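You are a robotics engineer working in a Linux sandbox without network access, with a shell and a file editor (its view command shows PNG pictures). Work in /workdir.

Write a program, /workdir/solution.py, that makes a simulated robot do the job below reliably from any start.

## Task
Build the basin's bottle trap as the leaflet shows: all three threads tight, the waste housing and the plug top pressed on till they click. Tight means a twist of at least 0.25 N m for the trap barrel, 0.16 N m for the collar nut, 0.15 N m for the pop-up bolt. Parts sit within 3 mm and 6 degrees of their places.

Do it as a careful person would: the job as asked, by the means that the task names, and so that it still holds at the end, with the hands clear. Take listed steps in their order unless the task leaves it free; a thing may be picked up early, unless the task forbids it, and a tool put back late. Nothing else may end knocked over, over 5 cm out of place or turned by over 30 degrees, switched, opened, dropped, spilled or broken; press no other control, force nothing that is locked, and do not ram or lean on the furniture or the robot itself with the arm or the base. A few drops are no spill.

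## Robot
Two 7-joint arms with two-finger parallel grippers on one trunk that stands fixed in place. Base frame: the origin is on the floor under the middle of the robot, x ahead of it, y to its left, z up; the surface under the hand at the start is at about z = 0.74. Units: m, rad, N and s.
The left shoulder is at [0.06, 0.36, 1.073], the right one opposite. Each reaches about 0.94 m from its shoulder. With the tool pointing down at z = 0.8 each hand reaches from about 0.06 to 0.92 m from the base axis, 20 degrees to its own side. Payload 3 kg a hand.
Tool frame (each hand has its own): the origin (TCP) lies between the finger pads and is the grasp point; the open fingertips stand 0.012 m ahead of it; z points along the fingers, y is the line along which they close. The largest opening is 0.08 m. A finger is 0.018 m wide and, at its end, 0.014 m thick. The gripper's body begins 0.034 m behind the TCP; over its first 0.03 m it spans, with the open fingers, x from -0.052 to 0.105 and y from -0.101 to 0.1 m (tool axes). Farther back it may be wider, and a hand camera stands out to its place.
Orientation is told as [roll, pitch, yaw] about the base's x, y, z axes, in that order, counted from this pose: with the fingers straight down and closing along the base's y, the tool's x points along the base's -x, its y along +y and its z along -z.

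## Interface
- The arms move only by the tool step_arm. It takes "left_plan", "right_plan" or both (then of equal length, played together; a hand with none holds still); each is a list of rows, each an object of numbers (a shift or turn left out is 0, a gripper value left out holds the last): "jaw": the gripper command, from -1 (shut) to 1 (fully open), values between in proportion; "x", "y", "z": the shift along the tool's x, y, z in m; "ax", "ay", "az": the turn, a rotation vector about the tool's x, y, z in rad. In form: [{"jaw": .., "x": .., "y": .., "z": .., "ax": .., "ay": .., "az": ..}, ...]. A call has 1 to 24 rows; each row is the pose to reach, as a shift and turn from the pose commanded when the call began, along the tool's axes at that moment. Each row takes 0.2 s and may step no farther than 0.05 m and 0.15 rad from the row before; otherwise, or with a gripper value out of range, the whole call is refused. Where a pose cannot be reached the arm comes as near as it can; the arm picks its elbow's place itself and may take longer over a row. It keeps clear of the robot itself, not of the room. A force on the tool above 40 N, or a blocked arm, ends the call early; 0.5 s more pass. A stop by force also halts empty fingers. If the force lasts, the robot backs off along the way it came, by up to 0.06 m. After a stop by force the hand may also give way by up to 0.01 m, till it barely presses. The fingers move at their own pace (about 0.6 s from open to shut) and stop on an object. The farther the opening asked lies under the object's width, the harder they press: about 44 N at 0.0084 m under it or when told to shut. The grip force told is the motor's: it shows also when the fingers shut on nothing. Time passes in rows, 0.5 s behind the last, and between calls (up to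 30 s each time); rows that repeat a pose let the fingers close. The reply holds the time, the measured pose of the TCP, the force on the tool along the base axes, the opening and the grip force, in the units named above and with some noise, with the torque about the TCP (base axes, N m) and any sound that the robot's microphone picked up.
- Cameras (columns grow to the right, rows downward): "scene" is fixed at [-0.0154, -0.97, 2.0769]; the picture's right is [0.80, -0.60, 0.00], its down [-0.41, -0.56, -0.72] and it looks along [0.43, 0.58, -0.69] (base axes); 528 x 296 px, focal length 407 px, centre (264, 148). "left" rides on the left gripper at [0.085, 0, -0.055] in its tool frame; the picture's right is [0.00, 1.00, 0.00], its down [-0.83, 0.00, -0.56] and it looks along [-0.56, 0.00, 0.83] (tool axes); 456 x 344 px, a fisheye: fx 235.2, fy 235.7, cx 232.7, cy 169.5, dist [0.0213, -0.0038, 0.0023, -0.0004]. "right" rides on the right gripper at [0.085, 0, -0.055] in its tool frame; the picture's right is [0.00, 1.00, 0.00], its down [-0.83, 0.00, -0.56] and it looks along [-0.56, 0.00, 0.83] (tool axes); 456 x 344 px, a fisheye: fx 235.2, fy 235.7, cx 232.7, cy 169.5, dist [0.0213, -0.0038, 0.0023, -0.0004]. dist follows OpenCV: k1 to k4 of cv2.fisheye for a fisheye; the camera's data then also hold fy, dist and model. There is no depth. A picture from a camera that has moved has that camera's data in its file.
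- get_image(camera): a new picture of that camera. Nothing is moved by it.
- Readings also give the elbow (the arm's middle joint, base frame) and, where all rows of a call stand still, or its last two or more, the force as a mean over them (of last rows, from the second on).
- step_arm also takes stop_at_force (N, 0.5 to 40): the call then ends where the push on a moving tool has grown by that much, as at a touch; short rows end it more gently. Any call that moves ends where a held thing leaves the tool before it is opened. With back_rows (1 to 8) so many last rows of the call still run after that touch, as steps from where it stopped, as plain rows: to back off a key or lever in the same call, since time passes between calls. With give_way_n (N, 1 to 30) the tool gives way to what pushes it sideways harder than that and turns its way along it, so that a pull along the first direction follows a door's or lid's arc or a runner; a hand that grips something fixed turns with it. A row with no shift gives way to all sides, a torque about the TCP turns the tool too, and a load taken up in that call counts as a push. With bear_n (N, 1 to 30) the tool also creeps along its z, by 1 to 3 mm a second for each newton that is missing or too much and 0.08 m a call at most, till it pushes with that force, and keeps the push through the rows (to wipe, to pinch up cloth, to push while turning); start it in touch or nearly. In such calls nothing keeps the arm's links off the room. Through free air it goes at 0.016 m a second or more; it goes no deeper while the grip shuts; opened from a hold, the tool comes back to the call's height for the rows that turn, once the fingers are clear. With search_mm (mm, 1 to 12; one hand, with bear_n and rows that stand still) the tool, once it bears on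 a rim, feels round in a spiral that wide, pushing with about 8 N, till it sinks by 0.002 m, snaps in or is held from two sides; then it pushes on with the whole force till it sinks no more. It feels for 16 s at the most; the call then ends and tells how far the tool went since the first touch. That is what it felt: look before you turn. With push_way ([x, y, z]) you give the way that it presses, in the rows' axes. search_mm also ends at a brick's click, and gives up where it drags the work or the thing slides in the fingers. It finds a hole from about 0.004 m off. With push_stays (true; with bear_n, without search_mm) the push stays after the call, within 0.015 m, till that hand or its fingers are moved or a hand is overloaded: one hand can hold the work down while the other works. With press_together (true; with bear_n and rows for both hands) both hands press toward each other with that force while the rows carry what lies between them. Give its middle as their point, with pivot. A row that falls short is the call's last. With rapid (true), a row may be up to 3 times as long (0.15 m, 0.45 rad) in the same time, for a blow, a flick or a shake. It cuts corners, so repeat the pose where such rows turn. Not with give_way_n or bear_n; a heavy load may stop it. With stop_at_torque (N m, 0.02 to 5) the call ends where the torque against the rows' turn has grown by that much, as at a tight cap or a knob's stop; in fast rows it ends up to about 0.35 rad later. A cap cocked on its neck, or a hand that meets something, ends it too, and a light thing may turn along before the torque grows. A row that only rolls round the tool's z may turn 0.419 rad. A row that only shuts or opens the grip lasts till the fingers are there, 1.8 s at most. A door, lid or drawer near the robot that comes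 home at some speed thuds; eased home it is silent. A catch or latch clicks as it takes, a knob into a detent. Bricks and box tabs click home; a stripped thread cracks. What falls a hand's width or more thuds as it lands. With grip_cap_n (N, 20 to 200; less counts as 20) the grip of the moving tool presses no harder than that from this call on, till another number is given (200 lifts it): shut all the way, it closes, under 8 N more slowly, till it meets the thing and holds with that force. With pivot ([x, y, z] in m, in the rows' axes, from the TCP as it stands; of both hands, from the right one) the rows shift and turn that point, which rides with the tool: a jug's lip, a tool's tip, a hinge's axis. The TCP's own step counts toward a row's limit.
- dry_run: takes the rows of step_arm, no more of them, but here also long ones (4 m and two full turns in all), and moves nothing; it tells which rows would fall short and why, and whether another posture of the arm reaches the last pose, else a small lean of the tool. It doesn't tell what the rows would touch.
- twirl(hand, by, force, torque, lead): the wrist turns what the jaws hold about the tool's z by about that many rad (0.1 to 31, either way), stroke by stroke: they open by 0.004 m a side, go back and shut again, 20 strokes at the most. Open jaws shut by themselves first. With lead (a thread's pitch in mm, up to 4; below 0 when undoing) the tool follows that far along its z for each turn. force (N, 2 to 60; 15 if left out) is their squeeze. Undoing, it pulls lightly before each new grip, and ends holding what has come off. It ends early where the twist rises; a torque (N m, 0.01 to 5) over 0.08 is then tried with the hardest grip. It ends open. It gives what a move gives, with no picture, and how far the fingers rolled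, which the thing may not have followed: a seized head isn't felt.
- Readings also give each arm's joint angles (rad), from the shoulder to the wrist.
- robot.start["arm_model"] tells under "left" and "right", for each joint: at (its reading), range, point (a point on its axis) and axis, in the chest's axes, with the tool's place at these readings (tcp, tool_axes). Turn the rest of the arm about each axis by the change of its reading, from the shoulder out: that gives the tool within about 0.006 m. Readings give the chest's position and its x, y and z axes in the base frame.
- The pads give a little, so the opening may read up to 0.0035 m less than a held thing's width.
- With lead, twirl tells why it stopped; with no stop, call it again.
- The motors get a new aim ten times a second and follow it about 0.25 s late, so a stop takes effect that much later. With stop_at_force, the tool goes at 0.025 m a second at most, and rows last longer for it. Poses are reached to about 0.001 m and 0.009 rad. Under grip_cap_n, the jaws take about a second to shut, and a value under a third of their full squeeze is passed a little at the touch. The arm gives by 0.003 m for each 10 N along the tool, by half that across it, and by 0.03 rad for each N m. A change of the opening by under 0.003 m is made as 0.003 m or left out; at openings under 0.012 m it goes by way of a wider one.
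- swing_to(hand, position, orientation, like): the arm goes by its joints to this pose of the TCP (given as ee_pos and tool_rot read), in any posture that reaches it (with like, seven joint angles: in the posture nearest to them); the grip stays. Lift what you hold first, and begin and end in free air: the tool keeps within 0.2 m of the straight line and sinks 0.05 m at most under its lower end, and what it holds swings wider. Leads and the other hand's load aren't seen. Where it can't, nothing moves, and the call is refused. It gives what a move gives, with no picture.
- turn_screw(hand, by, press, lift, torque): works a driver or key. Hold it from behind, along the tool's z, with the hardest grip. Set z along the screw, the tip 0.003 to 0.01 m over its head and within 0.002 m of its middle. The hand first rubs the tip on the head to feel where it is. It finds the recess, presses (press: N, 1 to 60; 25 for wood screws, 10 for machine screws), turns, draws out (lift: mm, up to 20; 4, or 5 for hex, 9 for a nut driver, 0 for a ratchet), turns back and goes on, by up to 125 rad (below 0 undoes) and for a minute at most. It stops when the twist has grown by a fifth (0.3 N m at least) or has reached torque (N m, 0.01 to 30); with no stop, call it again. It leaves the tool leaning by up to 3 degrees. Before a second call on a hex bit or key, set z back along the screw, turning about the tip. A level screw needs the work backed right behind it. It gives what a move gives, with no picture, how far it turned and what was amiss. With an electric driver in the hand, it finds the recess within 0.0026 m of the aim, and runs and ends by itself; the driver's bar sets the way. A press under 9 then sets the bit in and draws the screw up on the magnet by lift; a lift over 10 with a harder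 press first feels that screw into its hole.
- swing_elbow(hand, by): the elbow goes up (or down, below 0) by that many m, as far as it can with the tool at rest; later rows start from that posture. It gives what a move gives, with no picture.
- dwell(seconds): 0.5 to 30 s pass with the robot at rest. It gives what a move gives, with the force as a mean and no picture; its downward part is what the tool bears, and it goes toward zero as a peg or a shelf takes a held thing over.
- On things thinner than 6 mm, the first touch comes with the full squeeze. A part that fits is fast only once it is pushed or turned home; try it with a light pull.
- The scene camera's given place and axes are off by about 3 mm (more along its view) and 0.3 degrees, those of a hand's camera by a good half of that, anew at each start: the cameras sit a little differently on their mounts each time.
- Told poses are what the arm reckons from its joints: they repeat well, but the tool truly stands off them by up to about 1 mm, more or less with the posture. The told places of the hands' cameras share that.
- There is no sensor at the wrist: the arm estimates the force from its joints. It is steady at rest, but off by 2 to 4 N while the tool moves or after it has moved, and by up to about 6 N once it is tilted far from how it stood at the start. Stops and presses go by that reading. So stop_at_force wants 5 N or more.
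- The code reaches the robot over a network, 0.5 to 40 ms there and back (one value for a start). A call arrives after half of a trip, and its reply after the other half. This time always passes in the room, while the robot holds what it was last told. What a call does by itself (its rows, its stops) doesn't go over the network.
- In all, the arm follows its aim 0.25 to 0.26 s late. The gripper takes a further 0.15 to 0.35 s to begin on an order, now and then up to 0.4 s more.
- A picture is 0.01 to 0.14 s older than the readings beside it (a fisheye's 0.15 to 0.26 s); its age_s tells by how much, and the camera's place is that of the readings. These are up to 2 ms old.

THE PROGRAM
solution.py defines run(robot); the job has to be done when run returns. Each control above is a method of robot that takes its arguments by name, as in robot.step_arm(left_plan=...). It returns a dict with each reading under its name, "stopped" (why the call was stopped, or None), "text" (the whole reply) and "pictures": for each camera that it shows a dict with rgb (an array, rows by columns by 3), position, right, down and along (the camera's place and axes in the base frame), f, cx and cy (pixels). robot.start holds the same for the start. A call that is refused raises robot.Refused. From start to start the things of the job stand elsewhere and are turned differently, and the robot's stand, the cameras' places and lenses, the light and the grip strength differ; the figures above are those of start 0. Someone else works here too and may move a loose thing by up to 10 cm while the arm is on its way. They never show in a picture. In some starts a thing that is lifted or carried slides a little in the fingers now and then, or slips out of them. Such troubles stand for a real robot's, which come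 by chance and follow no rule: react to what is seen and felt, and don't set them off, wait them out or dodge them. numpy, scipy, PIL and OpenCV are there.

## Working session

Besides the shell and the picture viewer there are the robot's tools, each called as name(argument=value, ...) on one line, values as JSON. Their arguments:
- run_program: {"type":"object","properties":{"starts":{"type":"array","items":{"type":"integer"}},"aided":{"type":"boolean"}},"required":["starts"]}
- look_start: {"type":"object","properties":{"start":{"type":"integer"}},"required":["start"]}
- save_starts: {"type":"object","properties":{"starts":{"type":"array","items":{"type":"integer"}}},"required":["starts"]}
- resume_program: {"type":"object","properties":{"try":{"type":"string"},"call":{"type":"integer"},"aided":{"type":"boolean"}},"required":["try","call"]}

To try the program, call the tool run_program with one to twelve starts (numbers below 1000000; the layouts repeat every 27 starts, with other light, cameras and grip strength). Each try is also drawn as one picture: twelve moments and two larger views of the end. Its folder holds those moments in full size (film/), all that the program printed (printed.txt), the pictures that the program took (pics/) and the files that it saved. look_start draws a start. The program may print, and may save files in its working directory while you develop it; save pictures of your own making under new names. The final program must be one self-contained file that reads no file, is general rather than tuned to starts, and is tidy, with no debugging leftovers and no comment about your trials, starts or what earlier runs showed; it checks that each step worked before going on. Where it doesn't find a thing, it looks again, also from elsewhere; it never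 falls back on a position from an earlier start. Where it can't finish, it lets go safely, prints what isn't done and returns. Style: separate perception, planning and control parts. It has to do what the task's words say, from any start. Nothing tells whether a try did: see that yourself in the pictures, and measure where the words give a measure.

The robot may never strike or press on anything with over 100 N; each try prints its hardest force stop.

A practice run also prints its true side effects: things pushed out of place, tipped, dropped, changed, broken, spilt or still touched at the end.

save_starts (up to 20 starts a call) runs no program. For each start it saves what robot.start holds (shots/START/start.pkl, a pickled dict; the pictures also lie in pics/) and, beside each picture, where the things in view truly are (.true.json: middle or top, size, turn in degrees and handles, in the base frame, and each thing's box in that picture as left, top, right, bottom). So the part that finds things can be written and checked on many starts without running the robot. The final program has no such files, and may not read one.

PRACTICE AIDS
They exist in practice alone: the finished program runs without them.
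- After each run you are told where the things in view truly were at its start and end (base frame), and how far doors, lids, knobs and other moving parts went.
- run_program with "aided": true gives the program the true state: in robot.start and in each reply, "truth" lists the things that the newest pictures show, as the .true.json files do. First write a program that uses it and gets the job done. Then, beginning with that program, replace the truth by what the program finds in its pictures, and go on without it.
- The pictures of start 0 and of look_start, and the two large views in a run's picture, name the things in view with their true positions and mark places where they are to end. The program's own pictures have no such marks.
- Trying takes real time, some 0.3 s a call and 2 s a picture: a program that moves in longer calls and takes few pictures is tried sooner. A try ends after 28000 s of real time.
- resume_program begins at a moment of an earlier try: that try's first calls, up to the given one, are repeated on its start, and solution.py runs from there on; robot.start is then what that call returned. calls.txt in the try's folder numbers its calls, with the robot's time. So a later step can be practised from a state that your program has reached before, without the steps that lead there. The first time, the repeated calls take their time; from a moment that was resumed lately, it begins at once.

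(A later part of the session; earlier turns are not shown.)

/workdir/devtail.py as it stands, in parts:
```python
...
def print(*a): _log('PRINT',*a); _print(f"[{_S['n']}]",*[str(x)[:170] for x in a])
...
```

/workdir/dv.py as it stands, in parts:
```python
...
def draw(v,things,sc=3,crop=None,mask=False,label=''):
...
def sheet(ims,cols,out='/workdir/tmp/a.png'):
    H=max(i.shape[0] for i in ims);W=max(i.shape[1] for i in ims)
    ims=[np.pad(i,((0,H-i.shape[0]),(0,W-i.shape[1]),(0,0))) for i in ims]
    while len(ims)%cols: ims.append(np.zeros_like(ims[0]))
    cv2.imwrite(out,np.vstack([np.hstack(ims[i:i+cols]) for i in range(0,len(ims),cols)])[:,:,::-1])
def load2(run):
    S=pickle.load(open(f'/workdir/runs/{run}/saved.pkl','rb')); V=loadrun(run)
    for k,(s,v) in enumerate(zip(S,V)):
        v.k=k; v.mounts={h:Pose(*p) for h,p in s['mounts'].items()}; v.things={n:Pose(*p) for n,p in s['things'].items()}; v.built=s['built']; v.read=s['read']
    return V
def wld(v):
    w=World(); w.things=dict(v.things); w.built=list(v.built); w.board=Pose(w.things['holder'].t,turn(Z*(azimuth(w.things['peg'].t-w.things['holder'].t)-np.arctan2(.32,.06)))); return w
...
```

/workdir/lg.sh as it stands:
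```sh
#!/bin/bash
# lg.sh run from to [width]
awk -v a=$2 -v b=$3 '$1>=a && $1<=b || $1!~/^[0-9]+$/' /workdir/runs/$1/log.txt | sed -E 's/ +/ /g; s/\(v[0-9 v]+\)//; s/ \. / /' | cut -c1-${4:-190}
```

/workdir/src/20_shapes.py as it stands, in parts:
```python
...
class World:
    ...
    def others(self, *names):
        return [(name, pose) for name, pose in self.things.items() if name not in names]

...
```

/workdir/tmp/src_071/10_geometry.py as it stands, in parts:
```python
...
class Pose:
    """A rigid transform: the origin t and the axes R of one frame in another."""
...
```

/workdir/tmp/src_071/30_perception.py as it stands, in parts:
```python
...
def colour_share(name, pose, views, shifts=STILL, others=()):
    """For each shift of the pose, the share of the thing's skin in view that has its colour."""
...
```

run_program(starts=[459,460,462,464,466,468,470,472,474,476,479,484], aided=true)

```text
start 459: the program ran to its end; ended at 1353 s after 880 calls; force stops 0; side effects: none; picture: runs/071_start459/film.png
truly, at the start (base frame, m): hair sieve middle [0.623, 0.103, 0.777], turned -169.0 degrees; base seal middle [0.672, 0.205, 0.759], turned -90.0 degrees; dip tube middle [0.842, 0.393, 0.797], turned -134.0 degrees; tube washer middle [0.708, 0.365, 0.751], turned 75.0 degrees; waste gasket middle [0.672, -0.155, 0.76], turned -90.0 degrees; strainer flange middle [0.652, -0.299, 0.757], turned 88.0 degrees; trap barrel middle [0.788, 0.154, 0.772], turned 26.0 degrees; collar nut middle [0.64, -0.006, 0.758], turned -40.0 degrees; waste housing middle [0.824, -0.115, 0.769], turned -34.0 degrees; pop-up bolt middle [0.84, -0.322, 0.751], turned 157.0 degrees; plug top middle [0.733, -0.058, 0.758], turned -174.0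 degrees; trap base middle [0.74, 0.07, 0.776], turned -90.0 degrees; grey draining board middle [0.74, 0.07, 0.755], turned -90.0 degrees
truly, at the end (base frame, m): base seal middle [0.741, 0.069, 0.792], turned 100.0 degrees; dip tube middle [0.741, 0.07, 0.859], turned 33.0 degrees; waste gasket middle [0.741, 0.07, 0.933], turned -113.0 degrees; strainer flange middle [0.741, 0.07, 0.931], turned 2.0 degrees; trap barrel middle [0.736, 0.053, 0.831], turned -104.0 degrees; collar nut middle [0.74, 0.07, 0.867], turned 148.0 degrees; waste housing middle [0.741, 0.07, 0.913], turned -43.0 degrees; pop-up bolt middle [0.741, 0.07, 0.941], turned -71.0 degrees; plug top middle [0.741, 0.07, 0.971], turned 179.0 degrees
[300] The barrel is tight with a twist of 0.42 N m
[512] The nut is tight with a twist of 0.23 N m
[808] The bolt is tight with a twist of 0.23 N m
[880] The trap is built

start 460: the program ran to its end; ended at 1524 s after 965 calls; force stops 0; side effects: none; picture: runs/071_start460/film.png
truly, at the start (base frame, m): hair sieve middle [0.774, 0.078, 0.777], turned 88.0 degrees; base seal middle [0.672, 0.105, 0.759], turned -90.0 degrees; dip tube middle [0.688, 0.297, 0.797], turned -105.0 degrees; tube washer middle [0.848, 0.179, 0.751], turned -153.0 degrees; waste gasket middle [0.672, -0.255, 0.76], turned -90.0 degrees; strainer flange middle [0.769, -0.223, 0.757], turned -112.0 degrees; trap barrel middle [0.752, 0.177, 0.772], turned -91.0 degrees; collar nut middle [0.812, -0.118, 0.758], turned 125.0 degrees; waste housing middle [0.618, 0.001, 0.769], turned -108.0 degrees; pop-up bolt middle [0.734, -0.12, 0.759], turned 15.0 degrees; plug top middle [0.804, -0.411, 0.755], turned 15.0 degrees; trap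 base middle [0.74, -0.03, 0.776], turned -90.0 degrees; grey draining board middle [0.74, -0.03, 0.755], turned -90.0 degrees
truly, at the end (base frame, m): base seal middle [0.741, -0.031, 0.792], turned -110.0 degrees; dip tube middle [0.741, -0.029, 0.859], turned -156.0 degrees; waste gasket middle [0.741, -0.03, 0.933], turned -122.0 degrees; strainer flange middle [0.741, -0.03, 0.931], turned -143.0 degrees; trap barrel middle [0.738, -0.013, 0.831], turned 100.0 degrees; collar nut middle [0.741, -0.03, 0.867], turned 99.0 degrees; waste housing middle [0.741, -0.029, 0.913], turned -139.0 degrees; pop-up bolt middle [0.741, -0.029, 0.941], turned 87.0 degrees; plug top middle [0.741, -0.029, 0.971], turned 18.0 degrees
[271] The barrel is tight with a twist of 0.46 N m
[357] While fitting the washer: the washer does not sit right on the trap
[591] The nut is tight with a twist of 0.30 N m
[894] The bolt is tight with a twist of 0.21 N m
[965] The trap is built

start 462: the program ran to its end; ended at 1714 s after 1338 calls; force stops 0; side effects: none; picture: runs/071_start462/film.png
truly, at the start (base frame, m): hair sieve middle [0.63, 0.068, 0.777], turned 12.0 degrees; base seal middle [0.672, 0.205, 0.759], turned -90.0 degrees; dip tube middle [0.837, 0.353, 0.797], turned -118.0 degrees; tube washer middle [0.712, 0.263, 0.751], turned -17.0 degrees; waste gasket middle [0.672, -0.155, 0.76], turned -90.0 degrees; strainer flange middle [0.754, -0.098, 0.757], turned 95.0 degrees; trap barrel middle [0.818, 0.174, 0.772], turned -21.0 degrees; collar nut middle [0.814, -0.185, 0.758], turned -60.0 degrees; waste housing middle [0.819, 0.081, 0.769], turned -92.0 degrees; pop-up bolt middle [0.623, -0.294, 0.759], turned 65.0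 degrees; plug top middle [0.79, -0.272, 0.758], turned 103.0 degrees; trap base middle [0.74, 0.07, 0.776], turned -90.0 degrees; grey draining board middle [0.74, 0.07, 0.755], turned -90.0 degrees
truly, at the end (base frame, m): base seal middle [0.741, 0.069, 0.792], turned 163.0 degrees; dip tube middle [0.741, 0.069, 0.859], turned -118.0 degrees; waste gasket middle [0.672, -0.155, 0.76], turned -90.0 degrees; strainer flange middle [0.754, -0.098, 0.757], turned 95.0 degrees; trap barrel middle [0.73, 0.056, 0.831], turned -128.0 degrees; collar nut middle [0.741, 0.069, 0.873], turned 15.0 degrees; waste housing middle [0.724, 0.383, 0.769], turned -91.0 degrees; pop-up bolt middle [0.623, -0.294, 0.759], turned 65.0 degrees; plug top middle [0.79, -0.272, 0.758], turned 103.0 degrees
[105] No view from there: the right hand has no free way
[152] While fitting the seal: stopped in row 8 (left hand): the held thing left the tool; the commanded pose is now the measured one
[179] While fitting the seal: something is in the fingers' way
[205] While fitting the seal: something is in the fingers' way
[231] While fitting the seal: something is in the fingers' way
[256] While fitting the seal: something is in the fingers' way
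[284] While fitting the seal: something is in the fingers' way
[310] While fitting the seal: the left hand has shut to 0.0000 m, not to 0.0036 m
[336] While fitting the seal: something is in the fingers' way
[516] The barrel is tight with a twist of 0.39 N m
[558] While fitting the washer: the washer is not where it was
[649] While fitting the nut: the nut does not sit right on the trap
[779] While fitting the nut: the washer is not to be seen
[835] While fitting the nut: the washer is not to be seen
[890] While fitting the nut: the washer is not to be seen
[946] While fitting the nut: the washer is not to be seen
[1001] While fitting the nut: the washer is not to be seen
[1057] While fitting the nut: the washer is not to be seen
[1112] While fitting the nut: the washer is not to be seen
[1168] While fitting the nut: the washer is not to be seen
[1223] While fitting the nut: the washer is not to be seen
[1279] While fitting the nut: the washer is not to be seen
[1334] While fitting the nut: the washer is not to be seen
[1334] Stopping: gave up fitting the nut
[1338] Not done: washer, nut, housing, gasket, flange, bolt, plug

start 464: the program ran to its end; ended at 1318 s after 865 calls; force stops 0; side effects: none; picture: runs/071_start464/film.png
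truly, at the start (base frame, m): hair sieve middle [0.83, -0.01, 0.777], turned -53.0 degrees; base seal middle [0.672, 0.105, 0.759], turned -90.0 degrees; dip tube middle [0.76, 0.171, 0.797], turned -177.0 degrees; tube washer middle [0.843, 0.23, 0.751], turned 159.0 degrees; waste gasket middle [0.672, -0.255, 0.76], turned -90.0 degrees; strainer flange middle [0.804, -0.334, 0.757], turned -164.0 degrees; trap barrel middle [0.634, 0.254, 0.772], turned 113.0 degrees; collar nut middle [0.672, -0.165, 0.758], turned -90.0 degrees; waste housing middle [0.792, -0.13, 0.769], turned 118.0 degrees; pop-up bolt middle [0.738, -0.258, 0.759], turned 30.0 degrees; plug top middle [0.633, -0.082, 0.758], turned 86.0 degrees; trap base middle [0.74, -0.03, 0.776], turned -90.0 degrees; grey draining board middle [0.74, -0.03, 0.755], turned -90.0 degrees
truly, at the end (base frame, m): base seal middle [0.74, -0.03, 0.792], turned -98.0 degrees; dip tube middle [0.741, -0.029, 0.859], turned 128.0 degrees; waste gasket middle [0.741, -0.031, 0.933], turned -113.0 degrees; strainer flange middle [0.741, -0.031, 0.931], turned 172.0 degrees; trap barrel middle [0.738, -0.013, 0.831], turned 100.0 degrees; collar nut middle [0.741, -0.03, 0.867], turned -98.0 degrees; waste housing middle [0.741, -0.031, 0.913], turned 97.0 degrees; pop-up bolt middle [0.741, -0.031, 0.941], turned 108.0 degrees; plug top middle [0.741, -0.032, 0.971], turned 86.0 degrees
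[305] The barrel is tight with a twist of 0.51 N m
[520] The nut is tight with a twist of 0.30 N m
[801] The bolt is tight with a twist of 0.20 N m
[865] The trap is built

start 466: the program ran to its end; ended at 1400 s after 909 calls; force stops 0; side effects: none; picture: runs/071_start466/film.png
truly, at the start (base frame, m): hair sieve middle [0.637, 0.0, 0.777], turned -66.0 degrees; base seal middle [0.672, 0.155, 0.759], turned -90.0 degrees; dip tube middle [0.774, 0.129, 0.797], turned -51.0 degrees; tube washer middle [0.743, 0.36, 0.751], turned 114.0 degrees; waste gasket middle [0.672, -0.205, 0.76], turned -90.0 degrees; strainer flange middle [0.789, -0.172, 0.757], turned 176.0 degrees; trap barrel middle [0.62, 0.368, 0.77], turned 153.0 degrees; collar nut middle [0.639, -0.113, 0.758], turned 26.0 degrees; waste housing middle [0.775, -0.067, 0.769], turned 81.0 degrees; pop-up bolt middle [0.706, -0.317, 0.759], turned 85.0 degrees; plug top middle [0.81, -0.326, 0.758], turned -170.0 degrees; trap base middle [0.74, 0.02, 0.776], turned -90.0 degrees; grey draining board middle [0.74, 0.02, 0.755], turned -90.0 degrees
truly, at the end (base frame, m): base seal middle [0.741, 0.02, 0.792], turned -127.0 degrees; dip tube middle [0.74, 0.02, 0.859], turned -70.0 degrees; waste gasket middle [0.741, 0.02, 0.933], turned -117.0 degrees; strainer flange middle [0.741, 0.02, 0.931], turned 162.0 degrees; trap barrel middle [0.736, 0.037, 0.831], turned 108.0 degrees; collar nut middle [0.741, 0.02, 0.867], turned 29.0 degrees; waste housing middle [0.74, 0.02, 0.913], turned 53.0 degrees; pop-up bolt middle [0.74, 0.02, 0.941], turned -54.0 degrees; plug top middle [0.74, 0.02, 0.971], turned -148.0 degrees
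[292] The barrel is tight with a twist of 0.41 N m
[502] The nut is tight with a twist of 0.38 N m
[840] The bolt is tight with a twist of 0.27 N m
[909] The trap is built

start 468: the program ran to its end; ended at 1530 s after 1008 calls; force stops 0; side effects: none; picture: runs/071_start468/film.png
truly, at the start (base frame, m): hair sieve middle [0.883, 0.32, 0.773], turned 166.0 degrees; base seal middle [0.672, 0.105, 0.759], turned -90.0 degrees; dip tube middle [0.767, 0.247, 0.797], turned -178.0 degrees; tube washer middle [0.684, 0.196, 0.751], turned 15.0 degrees; waste gasket middle [0.672, -0.255, 0.76], turned -90.0 degrees; strainer flange middle [0.802, -0.255, 0.757], turned -90.0 degrees; trap barrel middle [0.636, 0.297, 0.771], turned -165.0 degrees; collar nut middle [0.73, -0.187, 0.758], turned 88.0 degrees; waste housing middle [0.618, -0.057, 0.769], turned -24.0 degrees; pop-up bolt middle [0.802, -0.037, 0.759], turned 45.0 degrees; plug top middle [0.748, -0.388, 0.758], turned 163.0 degrees; trap base middle [0.74, -0.03, 0.776], turned -90.0 degrees; grey draining board middle [0.74, -0.03, 0.755], turned -90.0 degrees
truly, at the end (base frame, m): base seal middle [0.741, -0.029, 0.792], turned -69.0 degrees; dip tube middle [0.741, -0.029, 0.859], turned 112.0 degrees; waste gasket middle [0.741, -0.029, 0.933], turned -141.0 degrees; strainer flange middle [0.741, -0.029, 0.931], turned -113.0 degrees; trap barrel middle [0.738, -0.012, 0.831], turned 98.0 degrees; collar nut middle [0.741, -0.029, 0.867], turned 78.0 degrees; waste housing middle [0.741, -0.029, 0.913], turned -46.0 degrees; pop-up bolt middle [0.741, -0.029, 0.941], turned 117.0 degrees; plug top middle [0.741, -0.029, 0.971], turned 167.0 degrees
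[303] The barrel is tight with a twist of 0.35 N m
[395] While fitting the washer: the washer does not sit right on the trap
[631] The nut is tight with a twist of 0.27 N m
[912] The bolt is tight with a twist of 0.24 N m
[938] While fitting the plug: the right hand has shut to 0.0000 m, not to 0.0296 m
[1008] The trap is built

start 470: the program ran to its end; ended at 1582 s after 1102 calls; force stops 0; side effects: none; picture: runs/071_start470/film.png
truly, at the start (base frame, m): hair sieve middle [0.747, 0.27, 0.777], turned 23.0 degrees; base seal middle [0.672, 0.105, 0.759], turned -90.0 degrees; dip tube middle [0.765, 0.402, 0.756], turned 179.0 degrees; tube washer middle [0.766, 0.171, 0.751], turned 87.0 degrees; waste gasket middle [0.672, -0.255, 0.76], turned -90.0 degrees; strainer flange middle [0.779, -0.261, 0.757], turned 61.0 degrees; trap barrel middle [0.877, 0.276, 0.77], turned 36.0 degrees; collar nut middle [0.641, -0.009, 0.758], turned 72.0 degrees; waste housing middle [0.751, -0.163, 0.769], turned -109.0 degrees; pop-up bolt middle [0.678, -0.149, 0.759], turned 106.0 degrees; plug top middle [0.815, -0.36, 0.758], turned -166.0 degrees; trap base middle [0.74, -0.03, 0.776], turned -90.0 degrees; grey draining board middle [0.74, -0.03, 0.755], turned -90.0 degrees
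truly, at the end (base frame, m): base seal middle [0.741, -0.03, 0.792], turned -34.0 degrees; dip tube middle [0.741, -0.029, 0.859], turned 85.0 degrees; waste gasket middle [0.741, -0.03, 0.933], turned -116.0 degrees; strainer flange middle [0.741, -0.029, 0.931], turned 51.0 degrees; trap barrel middle [0.737, -0.013, 0.831], turned 103.0 degrees; collar nut middle [0.741, -0.03, 0.867], turned 123.0 degrees; waste housing middle [0.741, -0.029, 0.913], turned -134.0 degrees; pop-up bolt middle [0.741, -0.029, 0.941], turned -64.0 degrees; plug top middle [0.741, -0.029, 0.971], turned -171.0 degrees
[327] The barrel is tight with a twist of 0.50 N m
[406] While fitting the washer: stopped in row 8 (left hand): the held thing left the tool; the commanded pose is now the measured one
[408] While fitting the washer: the left arm fell short of its aim
[618] The nut is tight with a twist of 0.32 N m
[694] While fitting the gasket: stopped in row 4 (right hand): the held thing left the tool; the commanded pose is now the measured one
[798] While fitting the bolt: stopped in row 5 (right hand): the held thing left the tool; the commanded pose is now the measured one
[1032] The bolt is tight with a twist of 0.20 N m
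[1102] The trap is built

start 472: the program ran to its end; ended at 1294 s after 843 calls; force stops 0; side effects: none; picture: runs/071_start472/film.png
truly, at the start (base frame, m): hair sieve middle [0.769, 0.139, 0.777], turned 150.0 degrees; base seal middle [0.672, 0.105, 0.759], turned -90.0 degrees; dip tube middle [0.761, 0.253, 0.797], turned 14.0 degrees; tube washer middle [0.815, -0.049, 0.751], turned 123.0 degrees; waste gasket middle [0.672, -0.255, 0.76], turned -90.0 degrees; strainer flange middle [0.821, -0.273, 0.757], turned -4.0 degrees; trap barrel middle [0.618, 0.03, 0.77], turned 167.0 degrees; collar nut middle [0.633, -0.121, 0.758], turned -132.0 degrees; waste housing middle [0.728, -0.142, 0.769], turned 138.0 degrees; pop-up bolt middle [0.734, -0.28, 0.759], turned 123.0 degrees; plug top middle [0.812, -0.379, 0.758], turned 116.0 degrees; trap base middle [0.74, -0.03, 0.776], turned -90.0 degrees; grey draining board middle [0.74, -0.03, 0.755], turned -90.0 degrees
truly, at the end (base frame, m): base seal middle [0.74, -0.031, 0.792], turned -75.0 degrees; dip tube middle [0.74, -0.031, 0.859], turned 55.0 degrees; waste gasket middle [0.74, -0.031, 0.933], turned -117.0 degrees; strainer flange middle [0.74, -0.03, 0.931], turned -33.0 degrees; trap barrel middle [0.734, -0.014, 0.831], turned 114.0 degrees; collar nut middle [0.741, -0.03, 0.867], turned -20.0 degrees; waste housing middle [0.74, -0.031, 0.913], turned 111.0 degrees; pop-up bolt middle [0.74, -0.031, 0.941], turned 173.0 degrees; plug top middle [0.74, -0.031, 0.971], turned 110.0 degrees
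[260] The barrel is tight with a twist of 0.37 N m
[472] The nut is tight with a twist of 0.22 N m
[779] The bolt is tight with a twist of 0.22 N m
[843] The trap is built

start 474: the program ran to its end; ended at 1865 s after 1154 calls; force stops 1, the hardest at 40 N; side effects: none; picture: runs/071_start474/film.png
truly, at the start (base frame, m): hair sieve middle [0.691, 0.213, 0.777], turned -33.0 degrees; base seal middle [0.722, 0.105, 0.759], turned -90.0 degrees; dip tube middle [0.838, 0.041, 0.797], turned -164.0 degrees; tube washer middle [0.881, 0.222, 0.751], turned -136.0 degrees; waste gasket middle [0.722, -0.255, 0.76], turned -90.0 degrees; strainer flange middle [0.692, 0.004, 0.757], turned -118.0 degrees; trap barrel middle [0.778, 0.26, 0.772], turned 80.0 degrees; collar nut middle [0.775, -0.343, 0.758], turned 89.0 degrees; waste housing middle [0.819, -0.135, 0.769], turned 123.0 degrees; pop-up bolt middle [0.685, -0.091, 0.759], turned 30.0 degrees; plug top middle [0.858, -0.388, 0.758], turned 122.0 degrees; trap base middle [0.79, -0.03, 0.776], turned -90.0 degrees; grey draining board middle [0.79, -0.03, 0.755], turned -90.0 degrees
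truly, at the end (base frame, m): base seal middle [0.791, -0.028, 0.792], turned -70.0 degrees; dip tube middle [0.79, -0.028, 0.859], turned -99.0 degrees; waste gasket middle [0.79, -0.028, 0.933], turned 178.0 degrees; strainer flange middle [0.79, -0.028, 0.931], turned -102.0 degrees; trap barrel middle [0.788, -0.012, 0.831], turned 101.0 degrees; collar nut middle [0.791, -0.029, 0.867], turned -113.0 degrees; waste housing middle [0.79, -0.028, 0.913], turned 66.0 degrees; pop-up bolt middle [0.79, -0.028, 0.941], turned 124.0 degrees; plug top middle [0.79, -0.028, 0.971], turned 133.0 degrees
[299] The barrel is tight with a twist of 0.41 N m
[352] While fitting the washer: stopped in row 1 (left hand): the force on the tool passed its limit at 40 N (the readings are from after the stop); the commanded pose is now t
[411] While fitting the washer: the washer does not sit right on the trap
[699] The nut is tight with a twist of 0.28 N m
[1088] The bolt is tight with a twist of 0.23 N m
[1154] The trap is built

start 476: the program ran to its end; ended at 1761 s after 1055 calls; force stops 0; side effects: none; picture: runs/071_start476/film.png
truly, at the start (base frame, m): hair sieve middle [0.846, 0.233, 0.777], turned 14.0 degrees; base seal middle [0.722, 0.105, 0.759], turned -90.0 degrees; dip tube middle [0.686, 0.308, 0.797], turned 119.0 degrees; tube washer middle [0.916, 0.206, 0.751], turned 164.0 degrees; waste gasket middle [0.722, -0.255, 0.76], turned -90.0 degrees; strainer flange middle [0.834, -0.268, 0.757], turned -84.0 degrees; trap barrel middle [0.764, 0.261, 0.772], turned 101.0 degrees; collar nut middle [0.685, 0.024, 0.758], turned -33.0 degrees; waste housing middle [0.871, -0.03, 0.769], turned 29.0 degrees; pop-up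 bolt middle [0.778, -0.41, 0.756], turned -122.0 degrees; plug top middle [0.698, -0.411, 0.755], turned 42.0 degrees; trap base middle [0.79, -0.03, 0.776], turned -90.0 degrees; grey draining board middle [0.79, -0.03, 0.755], turned -90.0 degrees
truly, at the end (base frame, m): base seal middle [0.791, -0.031, 0.792], turned -81.0 degrees; dip tube middle [0.791, -0.03, 0.859], turned 156.0 degrees; waste gasket middle [0.791, -0.03, 0.933], turned 174.0 degrees; strainer flange middle [0.791, -0.03, 0.931], turned -63.0 degrees; trap barrel middle [0.79, -0.013, 0.831], turned 91.0 degrees; collar nut middle [0.791, -0.03, 0.867], turned 99.0 degrees; waste housing middle [0.791, -0.03, 0.913], turned -41.0 degrees; pop-up bolt middle [0.791, -0.03, 0.941], turned -99.0 degrees; plug top middle [0.791, -0.03, 0.971], turned 118.0 degrees
[277] The barrel is tight with a twist of 0.52 N m
[619] The nut is tight with a twist of 0.24 N m
[984] The bolt is tight with a twist of 0.20 N m
[1055] The trap is built

start 479: the program ran to its end; ended at 1356 s after 882 calls; force stops 0; side effects: none; picture: runs/071_start479/film.png
truly, at the start (base frame, m): hair sieve middle [0.758, 0.166, 0.777], turned 126.0 degrees; base seal middle [0.672, 0.105, 0.759], turned -90.0 degrees; dip tube middle [0.781, 0.096, 0.797], turned -118.0 degrees; tube washer middle [0.616, 0.054, 0.751], turned -79.0 degrees; waste gasket middle [0.672, -0.255, 0.76], turned -90.0 degrees; strainer flange middle [0.658, -0.166, 0.757], turned -106.0 degrees; trap barrel middle [0.617, 0.307, 0.771], turned -116.0 degrees; collar nut middle [0.637, -0.051, 0.758], turned 74.0 degrees; waste housing middle [0.767, -0.163, 0.769], turned -86.0 degrees; pop-up bolt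 middle [0.756, -0.336, 0.759], turned 34.0 degrees; plug top middle [0.758, -0.41, 0.755], turned -22.0 degrees; trap base middle [0.74, -0.03, 0.776], turned -90.0 degrees; grey draining board middle [0.74, -0.03, 0.755], turned -90.0 degrees
truly, at the end (base frame, m): base seal middle [0.741, -0.03, 0.792], turned 120.0 degrees; dip tube middle [0.741, -0.029, 0.859], turned 104.0 degrees; waste gasket middle [0.741, -0.029, 0.933], turned -115.0 degrees; strainer flange middle [0.741, -0.029, 0.931], turned -132.0 degrees; trap barrel middle [0.735, -0.013, 0.831], turned 108.0 degrees; collar nut middle [0.741, -0.03, 0.867], turned -29.0 degrees; waste housing middle [0.741, -0.029, 0.913], turned -110.0 degrees; pop-up bolt middle [0.741, -0.029, 0.941], turned -41.0 degrees; plug top middle [0.741, -0.029, 0.971], turned 14.0 degrees
[98] While fitting the seal: stopped in row 7 (left hand): the held thing left the tool; the commanded pose is now the measured one
[279] The barrel is tight with a twist of 0.55 N m
[511] The nut is tight with a twist of 0.33 N m
[803] The bolt is tight with a twist of 0.20 N m
[882] The trap is built

start 484: the program ran to its end; ended at 1476 s after 994 calls; force stops 0; side effects: none; picture: runs/071_start484/film.png
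truly, at the start (base frame, m): hair sieve middle [0.746, -0.137, 0.777], turned 169.0 degrees; base seal middle [0.672, 0.105, 0.759], turned -90.0 degrees; dip tube middle [0.892, 0.387, 0.756], turned 133.0 degrees; tube washer middle [0.746, 0.319, 0.751], turned 34.0 degrees; waste gasket middle [0.672, -0.255, 0.76], turned -90.0 degrees; strainer flange middle [0.817, -0.08, 0.757], turned 3.0 degrees; trap barrel middle [0.768, 0.205, 0.772], turned 164.0 degrees; collar nut middle [0.665, -0.004, 0.758], turned 17.0 degrees; waste housing middle [0.666, -0.107, 0.769], turned -158.0 degrees; pop-up bolt middle [0.717, -0.39, 0.759], turned 77.0 degrees; plug top middle [0.792, -0.36, 0.758], turned 35.0 degrees; trap base middle [0.74, -0.03, 0.776], turned -90.0 degrees; grey draining board middle [0.74, -0.03, 0.755], turned -90.0 degrees
truly, at the end (base frame, m): base seal middle [0.741, -0.03, 0.792], turned -83.0 degrees; dip tube middle [0.741, -0.029, 0.859], turned 36.0 degrees; waste gasket middle [0.741, -0.028, 0.933], turned -112.0 degrees; strainer flange middle [0.741, -0.029, 0.931], turned -22.0 degrees; trap barrel middle [0.738, -0.012, 0.831], turned 100.0 degrees; collar nut middle [0.741, -0.029, 0.867], turned -4.0 degrees; waste housing middle [0.741, -0.029, 0.913], turned -180.0 degrees; pop-up bolt middle [0.741, -0.029, 0.941], turned 147.0 degrees; plug top middle [0.741, -0.029, 0.971], turned 33.0 degrees
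[76] While fitting the sieve: the sieve is not where it was
[343] The barrel is tight with a twist of 0.39 N m
[436] While fitting the washer: the left arm fell short of its aim
[639] The nut is tight with a twist of 0.28 N m
[928] The bolt is tight with a twist of 0.26 N m
[994] The trap is built
```

```bash
cd /workdir; ./lg.sh 071_start462 618 800 170 | grep -v 'travel\|_leave\|look_at\|swing\|strains' | cut -c1-200 | head -60
```

```text
 618 880 refit nut <815.9 -185.8 748.0 t0.0 x-0>  -> (0.6479 <815.9 -185.7 747.9 t0.0 x-0>) mid[0.8159, -0.1857, 0.7584] TRUTH [0.814, -0.185, 0.758] t0 y-60.0 
 618 880 take right nut G<-0.3 0.3 23.6 t172.0 x-45>w0.05
 621 886 feel right <815.6 -185.4 771.5 t172.0 x-45> -> <815.5 -186.0 771.9 t172.0 x-45> at<815.5 -186.0 771.9 t172.0 x-45> F[-2.1, 0.7, 0.3] 
 623 888 grip right 0.05 200 -> None w0.0486 f30.0 
 625 890 fit_held nut <-2.9 0.0 23.5 t172.0 x-45>  -> (0.6038 <-3.0 -0.4 23.7 t171.8 x-45>) d[-0.0001, -0.0004, 0.0002] a0.003 mid[0.8156, -0.1852, 0.7878] TRUTH [0.814, 
 625 890 hold_as right <-3.0 -0.4 23.7 t171.8 x-45>
 625 890 put_on right nut [24]
 631 897 fit_held nut <-3.0 -0.4 23.7 t171.8 x-45>  -> (0.4604 <-3.2 -0.0 23.9 t171.6 x-45>) d[-0.0001, 0.0004, 0.0002] a0.004 mid[0.7421, 0.0702, 0.9415] TRUTH [0.741, 0
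 631 897 hold_as right <-3.2 -0.0 23.9 t171.6 x-45>
 631 897 fit_slid nut <-3.0 -0.4 23.7 t171.8 x-45>  -> (0.463 <-3.5 0.4 24.2 t171.3 x-45>) d[-0.0005, 0.0008, 0.0005] a0.009 mid[0.7421, 0.0698, 0.9411] TRUTH [0.741, 0.0
 631 897 aim_at tube  ((nut <743.0 70.8 929.4 t0.4 x29>) (nut <742.1 70.2 931.0 t0.4 x75>)) -> True <741.1 68.7 810.1 t1.1 x-0>TRUTH [0.741, 0.07, 0.859] t0 y-117.0 
 631 897 lower right <742.0 69.9 887.1 t171.6 x30> 0.045 0.0025
 632 900 feel right <742.0 69.9 935.1 t171.6 x30> -> <742.4 70.0 934.6 t171.4 x30> at<742.4 70.0 934.6 t171.4 x30> F[-1.7, 0.9, 1.0] 
 636 907 feel right <742.0 69.9 883.1 t171.6 x30> 0.003 -> <741.9 69.8 886.6 t171.6 x30> at<741.8 69.1 886.7 t171.5 x30> F[-1.1, 0.2, 0.7] 
 636 907 sink right <742.0 69.9 887.1 t171.6 x30> 0.048 0.004 -> -0.0004832 
 636 907 let_go right 0.059
 643 916 fit_on_trap nut  -> (0 <742.6 70.1 857.7 t0.1 x0>) mid[0.7426, 0.0701, 0.8682] TRUTH [0.741, 0.069, 0.873] t0 y15.0 
 649 923 fit_on_trap nut  -> (0 <742.1 69.7 855.3 t0.3 x-0>) mid[0.7421, 0.0697, 0.8658] TRUTH [0.741, 0.069, 0.873] t0 y15.0 
 649 923 PRINT While fitting the nut: the nut does not sit right on the trap
 649 923 recover
 649 923 relocate nut <742.3 70.1 863.0 t0.0 x75>
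 658 935 fit_on_trap nut  -> (0 <742.2 70.6 856.1 t0.1 x0>) mid[0.7422, 0.0707, 0.8666] TRUTH [0.741, 0.069, 0.873] t0 y15.0 
 658 935 find nut <742.3 70.1 863.0 t0.0 x75>
 664 940 search nut  [0.6123, -0.0599] [0.8723, 0.2001] -> (0 None) 
 685 962 search nut  [0.5142, -0.4014] [0.9692, 0.5386] -> (0.3459 <615.5 61.6 760.5 t84.3 x180>) mid[0.605, 0.0617, 0.7615] TRUTH [0.741, 0.069, 0.873] t0 y15.0 cpu18
 707 1000 search nut  [0.5142, -0.4014] [0.9692, 0.5386] -> (0.3679 <631.0 162.5 777.9 t96.1 x-0>) mid[0.6206, 0.1626, 0.7768] TRUTH [0.741, 0.069, 0.873] t0 y15.0 cpu17
 707 1000 check_last_step
 713 1022 fit_on_trap washer  -> (0 <742.7 70.3 866.3 t0.0 x0>) mid[0.7427, 0.0704, 0.8697] TRUTH [0.741, 0.069, 0.87] t0 y-26.0 
 720 1038 fit_on_trap washer  -> (0 <742.6 70.4 866.3 t0.1 x-0>) mid[0.7426, 0.0704, 0.8697] TRUTH [0.741, 0.069, 0.87] t0 y-26.0 cpu3
 720 1038 relocate washer <741.7 68.6 748.0 t0.0 x0>
 729 1051 fit_on_trap washer  -> (0 <742.5 70.1 866.7 t0.1 x0>) mid[0.7425, 0.0701, 0.8701] TRUTH [0.741, 0.069, 0.87] t0 y-26.0 cpu3
 729 1051 find washer <741.7 68.6 748.0 t0.0 x0>
 735 1059 search washer  [0.6117, -0.0614] [0.8717, 0.1986] -> (0 None) 
 757 1082 search washer  [0.5142, -0.4014] [0.9692, 0.5386] -> (0 None) 
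 779 1102 search washer  [0.5142, -0.4014] [0.9692, 0.5386] -> (0 None) 
 779 1102 PRINT While fitting the nut: the washer is not to be seen
 779 1102 recover
 779 1102 relocate washer None
 788 1112 fit_on_trap washer  -> (0 <743.1 70.5 865.5 t0.1 x-0>) mid[0.7431, 0.0705, 0.8689] TRUTH [0.741, 0.069, 0.87] t0 y-26.0 cpu2
 788 1112 find washer None
```

```bash
cd /workdir && ./lg.sh 071_start462 150 375 170 | grep -v 'travel\|_leave\|look_at\|swing\|strains\|inspect' | cut -c1-200 | head -64
```

```text
 150 212 fit_held seal <-0.0 -27.2 14.0 t180.0 x75>  -> (0.6611 <-0.3 -26.8 13.8 t179.9 x75>) d[-0.0003, 0.0004, -0.0002] a0.002 mid[0.6731, 0.2048, 0.7891] TRUTH [0.672,
 150 212 hold_as left <-0.3 -26.8 13.8 t179.9 x75>
 150 212 put_on left seal [24]
 152 215 STOPPED stopped in row 8 (left hand): the held thing left the tool; the commanded pose is now the measured one
 152 215 TEXT heard: thud
 152 215 PRINT While fitting the seal: stopped in row 8 (left hand): the held thing left the tool; the commanded pose is now the measured one
 152 215 recover
 152 215 let_go left 0.023 0.04
 154 218 relocate seal <693.1 163.5 872.9 t0.2 x105>
 154 218 find seal <693.1 163.5 872.9 t0.2 x105>
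 161 224 search seal  [0.5631, 0.0335] [0.8231, 0.2935] -> (0.6626 <660.1 180.9 753.0 t9.9 x0>) mid[0.6597, 0.1808, 0.7554] TRUTH [0.659, 0.181, 0.755] t10 y-89.0 
 161 224 ===== seal real456 cpu49
 167 231 refit seal <660.1 180.9 757.7 t9.9 x25>  -> (0.6676 <659.8 180.6 752.3 t9.9 x25>) mid[0.6594, 0.1805, 0.7547] TRUTH [0.659, 0.181, 0.755] t10 y-89.0 
 167 231 to_trap seal -> Carry(0.1 left G<7.0 26.3 14.0 t180.0 x165>w0.0036) 
 172 243 refit seal <659.8 180.6 757.3 t9.9 x23>  -> (0.5587 <656.0 180.1 758.0 t6.7 x23>) mid[0.6558, 0.1799, 0.7604] TRUTH [0.659, 0.181, 0.755] t10 y-89.0 
 172 243 refit seal <659.8 180.6 757.3 t9.9 x23>  -> (0.682 <659.8 180.6 752.5 t9.9 x23>) mid[0.6595, 0.1805, 0.7548] TRUTH [0.659, 0.181, 0.755] t10 y-89.0 
 175 245 refit seal <659.8 180.6 752.5 t9.9 x23>  -> (0.4698 <656.1 180.3 758.2 t10.1 x23>) mid[0.6557, 0.1802, 0.7605] TRUTH [0.659, 0.181, 0.755] t10 y-89.0 
 175 245 refit seal <659.8 180.6 752.5 t9.9 x23>  -> (0.7086 <659.9 180.6 752.4 t9.8 x23>) mid[0.6595, 0.1805, 0.7548] TRUTH [0.659, 0.181, 0.755] t10 y-89.0 
 175 245 take left seal G<7.0 26.3 14.0 t180.0 x165>w0.0036
 179 253 feel left <653.8 206.6 767.4 t170.2 x-172> -> <652.8 206.1 772.2 t170.3 x-172> at<652.8 206.1 772.2 t170.3 x-172> F[-2.1, -0.7, 4.2] 
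 179 253 PRINT While fitting the seal: something is in the fingers' way
 179 253 recover
 179 253 let_go left 0.0136 0.04
 181 255 relocate seal <659.9 180.6 752.4 t9.8 x23>
 181 255 find seal <659.9 180.6 752.4 t9.8 x23>
 188 263 search seal  [0.5295, 0.0505] [0.7895, 0.3105] -> (0.6434 <660.3 180.4 752.8 t9.5 x0>) mid[0.6599, 0.1803, 0.7551] TRUTH [0.659, 0.181, 0.755] t10 y-89.0 
 188 263 ===== seal real523 cpu54
 194 269 refit seal <660.3 180.4 757.8 t9.5 x19>  -> (0.6841 <660.0 181.0 752.9 t9.3 x19>) mid[0.6597, 0.1808, 0.7552] TRUTH [0.659, 0.181, 0.755] t10 y-89.0 
 194 269 to_trap seal -> Carry(0.1 left G<0.0 27.2 14.0 t180.0 x-0>w0.0036) 
 198 280 refit seal <660.0 181.0 757.9 t9.3 x27>  -> (0.5282 <661.6 182.3 758.1 t12.8 x27>) mid[0.6611, 0.1821, 0.7604] TRUTH [0.659, 0.181, 0.755] t10 y-89.0 
 198 280 refit seal <660.0 181.0 757.9 t9.3 x27>  -> (0.6765 <660.1 181.0 752.7 t9.5 x27>) mid[0.6598, 0.1808, 0.7551] TRUTH [0.659, 0.181, 0.755] t10 y-89.0 
 201 283 refit seal <660.1 181.0 752.7 t9.5 x27>  -> (0.4815 <662.5 182.1 758.3 t13.2 x27>) mid[0.662, 0.1819, 0.7607] TRUTH [0.659, 0.181, 0.755] t10 y-89.0 
 201 283 refit seal <660.1 181.0 752.7 t9.5 x27>  -> (0.6844 <660.1 180.9 752.7 t9.8 x27>) mid[0.6598, 0.1807, 0.7551] TRUTH [0.659, 0.181, 0.755] t10 y-89.0 
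 201 283 take left seal G<0.0 27.2 14.0 t180.0 x-0>w0.0036
 205 290 feel left <645.7 204.1 766.4 t170.2 x27> -> <645.4 203.8 771.0 t170.2 x27> at<645.4 203.8 771.0 t170.2 x27> F[-1.5, -0.9, 4.0] 
 205 290 PRINT While fitting the seal: something is in the fingers' way
 205 290 recover
 205 290 let_go left 0.0136 0.04
 207 293 relocate seal <660.1 180.9 752.7 t9.8 x27>
 207 293 find seal <660.1 180.9 752.7 t9.8 x27>
 214 300 search seal  [0.5298, 0.0507] [0.7898, 0.3107] -> (0.6005 <660.0 181.1 753.2 t6.9 x0>) mid[0.6597, 0.181, 0.7556] TRUTH [0.659, 0.181, 0.755] t10 y-89.0 
 214 300 ===== seal real594 cpu59
 220 306 refit seal <660.0 181.1 757.4 t6.9 x25>  -> (0.6843 <660.4 180.9 752.3 t9.7 x25>) mid[0.66, 0.1807, 0.7546] TRUTH [0.659, 0.181, 0.755] t10 y-89.0 
 220 306 to_trap seal -> Carry(0.1 left G<7.0 26.3 14.0 t180.0 x-15>w0.0036) 
 224 314 refit seal <660.4 180.9 757.3 t9.7 x23>  -> (0.5485 <662.3 181.8 759.0 t13.9 x23>) mid[0.6618, 0.1816, 0.7613] TRUTH [0.659, 0.181, 0.755] t10 y-89.0 
 224 314 refit seal <660.4 180.9 757.3 t9.7 x23>  -> (0.6816 <660.3 180.9 752.3 t9.7 x23>) mid[0.6599, 0.1807, 0.7547] TRUTH [0.659, 0.181, 0.755] t10 y-89.0 
 227 316 refit seal <660.3 180.9 752.3 t9.7 x23>  -> (0.5092 <662.4 181.4 757.8 t13.3 x23>) mid[0.6619, 0.1812, 0.7601] TRUTH [0.659, 0.181, 0.755] t10 y-89.0 
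 227 316 refit seal <660.3 180.9 752.3 t9.7 x23>  -> (0.678 <660.2 181.0 752.5 t9.8 x23>) mid[0.6598, 0.1808, 0.7548] TRUTH [0.659, 0.181, 0.755] t10 y-89.0 
 227 316 take left seal G<7.0 26.3 14.0 t180.0 x-15>w0.0036
 231 324 feel left <654.1 206.9 767.6 t170.2 x8> -> <653.8 206.7 772.0 t170.3 x8> at<653.8 206.7 772.0 t170.3 x8> F[-0.4, -0.2, 4.0] 
 231 324 PRINT While fitting the seal: something is in the fingers' way
 231 324 recover
 231 324 let_go left 0.014 0.04
 233 326 relocate seal <660.2 181.0 752.5 t9.8 x23>
 233 326 find seal <660.2 181.0 752.5 t9.8 x23>
 240 334 search seal  [0.5298, 0.0508] [0.7898, 0.3108] -> (0.5985 <660.4 181.4 753.6 t7.1 x0>) mid[0.6602, 0.1812, 0.756] TRUTH [0.659, 0.181, 0.755] t10 y-89.0 
 240 334 ===== seal real656 cpu65
 246 340 refit seal <660.4 181.4 757.8 t7.1 x29>  -> (0.6755 <660.1 181.1 752.8 t9.0 x29>) mid[0.6598, 0.1809, 0.7552] TRUTH [0.659, 0.181, 0.755] t10 y-89.0 
 246 340 to_trap seal -> Carry(0.1 left G<0.0 27.2 14.0 t180.0 x180>w0.0036) cpu2
 250 347 refit seal <660.1 181.1 757.8 t9.0 x26>  -> (0.5726 <656.4 179.4 758.2 t5.4 x26>) mid[0.6562, 0.1793, 0.7606] TRUTH [0.659, 0.181, 0.755] t10 y-89.0 
 253 349 refit seal <656.4 179.4 758.2 t5.4 x26>  -> (0.4929 <656.9 180.0 758.2 t10.4 x26>) mid[0.6565, 0.1799, 0.7606] TRUTH [0.659, 0.181, 0.755] t10 y-89.0 
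 253 349 refit seal <656.4 179.4 758.2 t5.4 x26>  -> (0.7099 <660.2 181.1 752.7 t9.3 x26>) mid[0.6598, 0.1809, 0.7551] TRUTH [0.659, 0.181, 0.755] t10 y-89.0 
 253 349 take left seal G<0.0 27.2 14.0 t180.0 x180>w0.0036
 256 356 feel left <646.2 204.6 766.3 t170.7 x-154> -> <645.2 204.8 771.0 t171.0 x-154> at<645.2 204.8 771.0 t171.0 x-154> F[-1.2, -1.4, 3.0] 
```

```bash
cd /workdir && sed -n 12,20p src/30_perception.py && sed -n 21,43p src/30_perception.py && sed -n 93,130p src/30_perception.py && sed -n 216,246p src/30_perception.py && cat > tmp/t462.py <<'E'
import sys,time; sys.path.insert(0,'/workdir')
from dv import *
V=load2('071_start462')
vs=[v for v in V if 637<=int(v.name)<=658]; ims=[]
for v in vs:
    w=wld(v); p=Pose([.7415,.0695,.863])
    print(v.name,v.hand if hasattr(v,'hand') else '',colour_share('nut',p,[v],others=w.others('nut')),colour_share('nut',p,[v]))
for v in vs[:4]: ims.append(draw(v,{},2,(np.array([.741,.07,.87]),90),label=v.name))
vs=[v for v in V if 162<=int(v.name)<=175]
for v in vs[:4]: ims.append(draw(v,{},2,(np.array([.66,.19,.755]),90),label=v.name))
sheet(ims,4)
E
python tmp/t462.py
```

```text
# How far a fit may shift and turn a thing: a loose one, one on its floor, one that rests level there,
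# one on the trap, and one on the trap whose height is known.
FREE = (0.004, 0.004, 0.004, 0.15, 0.15, 0.15)
GROUNDED = (0.004, 0.004, 0.0002, 0.05, 0.05, 0.15)
FLAT = (0.004, 0.004, 0.0002, 0.002, 0.002, 0.15)
ON_TRAP = (0.002, 0.002, 0.002, 0.015, 0.015, 0.1)
AT_HEIGHT = (0.002, 0.002, 0.0003, 0.01, 0.01, 0.1)


class View:
    """A hand camera's picture with the camera's model and the hand's pose."""

    BINS = 12

    def __init__(self, picture, hand, tool, opening, mounts):
        self.hand, self.tool, self.opening, self.mounts = hand, tool, opening, mounts
        u, _, v = np.linalg.svd(np.array([picture["right"], picture["down"], picture["along"]], float).T)
        self.told = Pose(picture["position"], u @ v)
        self.focal = np.array([picture["f"], picture.get("fy", picture["f"])])
        self.centre = np.array([picture["cx"], picture["cy"]])
        self.distortion = np.r_[picture["dist"][::-1], 1.0]
        image = cv2.GaussianBlur(np.asarray(picture["rgb"], np.float32), (0, 0), 0.6)
        self.size = image.shape[:2]
        self.open_to = self._sight_range()
        sample = image[self.open_to > 1][::5] + 10
        image /= np.median(sample / sample.mean(axis=1, keepdims=True), axis=0)
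        red, green, blue = np.moveaxis(image, 2, 0)
        self.light = (red + green + blue) / 3
        self.warm, self.leafy = (red - blue) / (3 * self.light + 30), (green - (red + blue) / 2) / (3 * self.light + 30)
        self._kept = {}

    @property
    def _keep(self, key, make):
        if key not in self._kept:
            self._kept[key] = make()
        return self._kept[key]

    def features(self, tinted):
        """The picture's channels, weighted for a thing that stands out by its hue or by its brightness."""
        weights = (0.25, 150, 150) if tinted else (1, 60, 60)
        return self._keep(("features", tinted),
                          lambda: np.dstack([self.light, self.warm, self.leafy]) * np.float32(weights))

    def edge_maps(self, tinted):
        """How much each pixel's neighbourhood looks like an edge, for each direction of the edge's normal."""
        def make():
            gx, gy = (cv2.Sobel(self.features(tinted), cv2.CV_32F, *order) / 8 for order in ((1, 0), (0, 1)))
            xx, xy, yy = (gx * gx).sum(axis=2), (gx * gy).sum(axis=2), (gy * gy).sum(axis=2)
            strength, angle = np.sqrt(xx + yy), 0.5 * np.arctan2(2 * xy, xx - yy)
            v, u = np.indices(self.size, np.float32)
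            sure = np.clip((strength - 1.5) / (8 if tinted else 5), 0, 1)
            for side in (-1, 1):
                sure *= strength >= cv2.remap(strength, u + side * np.cos(angle), v + side * np.sin(angle),
                                              cv2.INTER_LINEAR)
            layers = [sure * np.maximum(np.cos(2 * angle - 2 * np.pi * k / self.BINS), 0) ** 3
                      for k in range(self.BINS)]
            maps = np.array([cv2.GaussianBlur(cv2.dilate(layer, np.ones((3, 3))), (0, 0), 0.8) for layer in layers])
            return (maps - 0.7 * np.roll(maps, self.BINS // 2, axis=0)).astype(np.float16)
        return self._keep(("edges", tinted), make)

    def colour_map(self, colour):
        """Which pixels may belong to a thing of this colour."""
        def make():
            warm, leafy = self.warm, self.leafy
            neutral = (np.abs(warm) < 0.09) & (np.abs(leafy) < 0.035)
            return {"green": leafy > 0.06, "blue": warm < -0.12, "red": (leafy < -0.05) & (warm > 0.06),
                    "brass": (warm > 0.13) & (leafy > 0.005), "wood": (warm > 0.08) & (np.abs(leafy) < 0.035),
                    "white": neutral & (self.light > 115), "black": self.light < 70, "neutral": neutral}[colour]
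        return self._keep(colour, make)

def colour_share(name, pose, views, shifts=STILL, others=()):
    """For each shift of the pose, the share of the thing's skin in view that has its colour."""
    shape, matching, in_view = SHAPES[name], 0, 1
    for view in views:
        eye = view.camera.t
        points = shape.skin[(unit(pose.local(eye) - shape.skin) * shape.normals).sum(axis=1) > 0.4]
        points = pose(points[np.linspace(0, len(points) - 1, 48 if others else 24).astype(int)])
        for thing, place in ((name, pose), *others):
            points = points[~SHAPES[thing].hides(place.local(points), place.local(eye))]
        index, seen = view.spots(points + shifts[:, None])
        matching += (seen & view.colour_map(shape.colour).take(index)).sum(axis=1)
        in_view += seen.sum(axis=1)
    return matching / in_view


def edge_score(name, pose, views, shifts=STILL, turns=STILL, others=(), spacing=3.0):
    """How well the pictures' edges bear out the pose, for each small turn (rows) and each shift (columns)."""
    middle, turns = pose(SHAPES[name].middle), Rotation.from_rotvec(turns).as_matrix()
    found, sought, whole = 0, 0, 1e-9
    for view in views:
        contour = Contour(view, name, pose, others, spacing, clipped=False)
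        turned = np.einsum("kij,nj->kni", turns, contour.points - middle) + middle
        index, seen = view.spots(turned[:, None] + shifts[:, None])
        found += (seen * view.edge_maps(contour.tinted).take(index + contour.layers)) @ contour.weights
        sought, whole = sought + seen @ contour.weights, max(whole, contour.weights.sum())
    return found / (sought + 0.15 * whole)


def colour_factor(share):
    return np.clip(share / 0.4 - 0.4, 0, 1)

639 right [0.28] [0.16666667]
643 right [0.1] [0.08]
646 right [0.1] [0.125]
649 right [0.14285714] [0.04166667]
652 right [0.] [0.]
655 right [0.] [0.]
658 right [0.] [0.]
```

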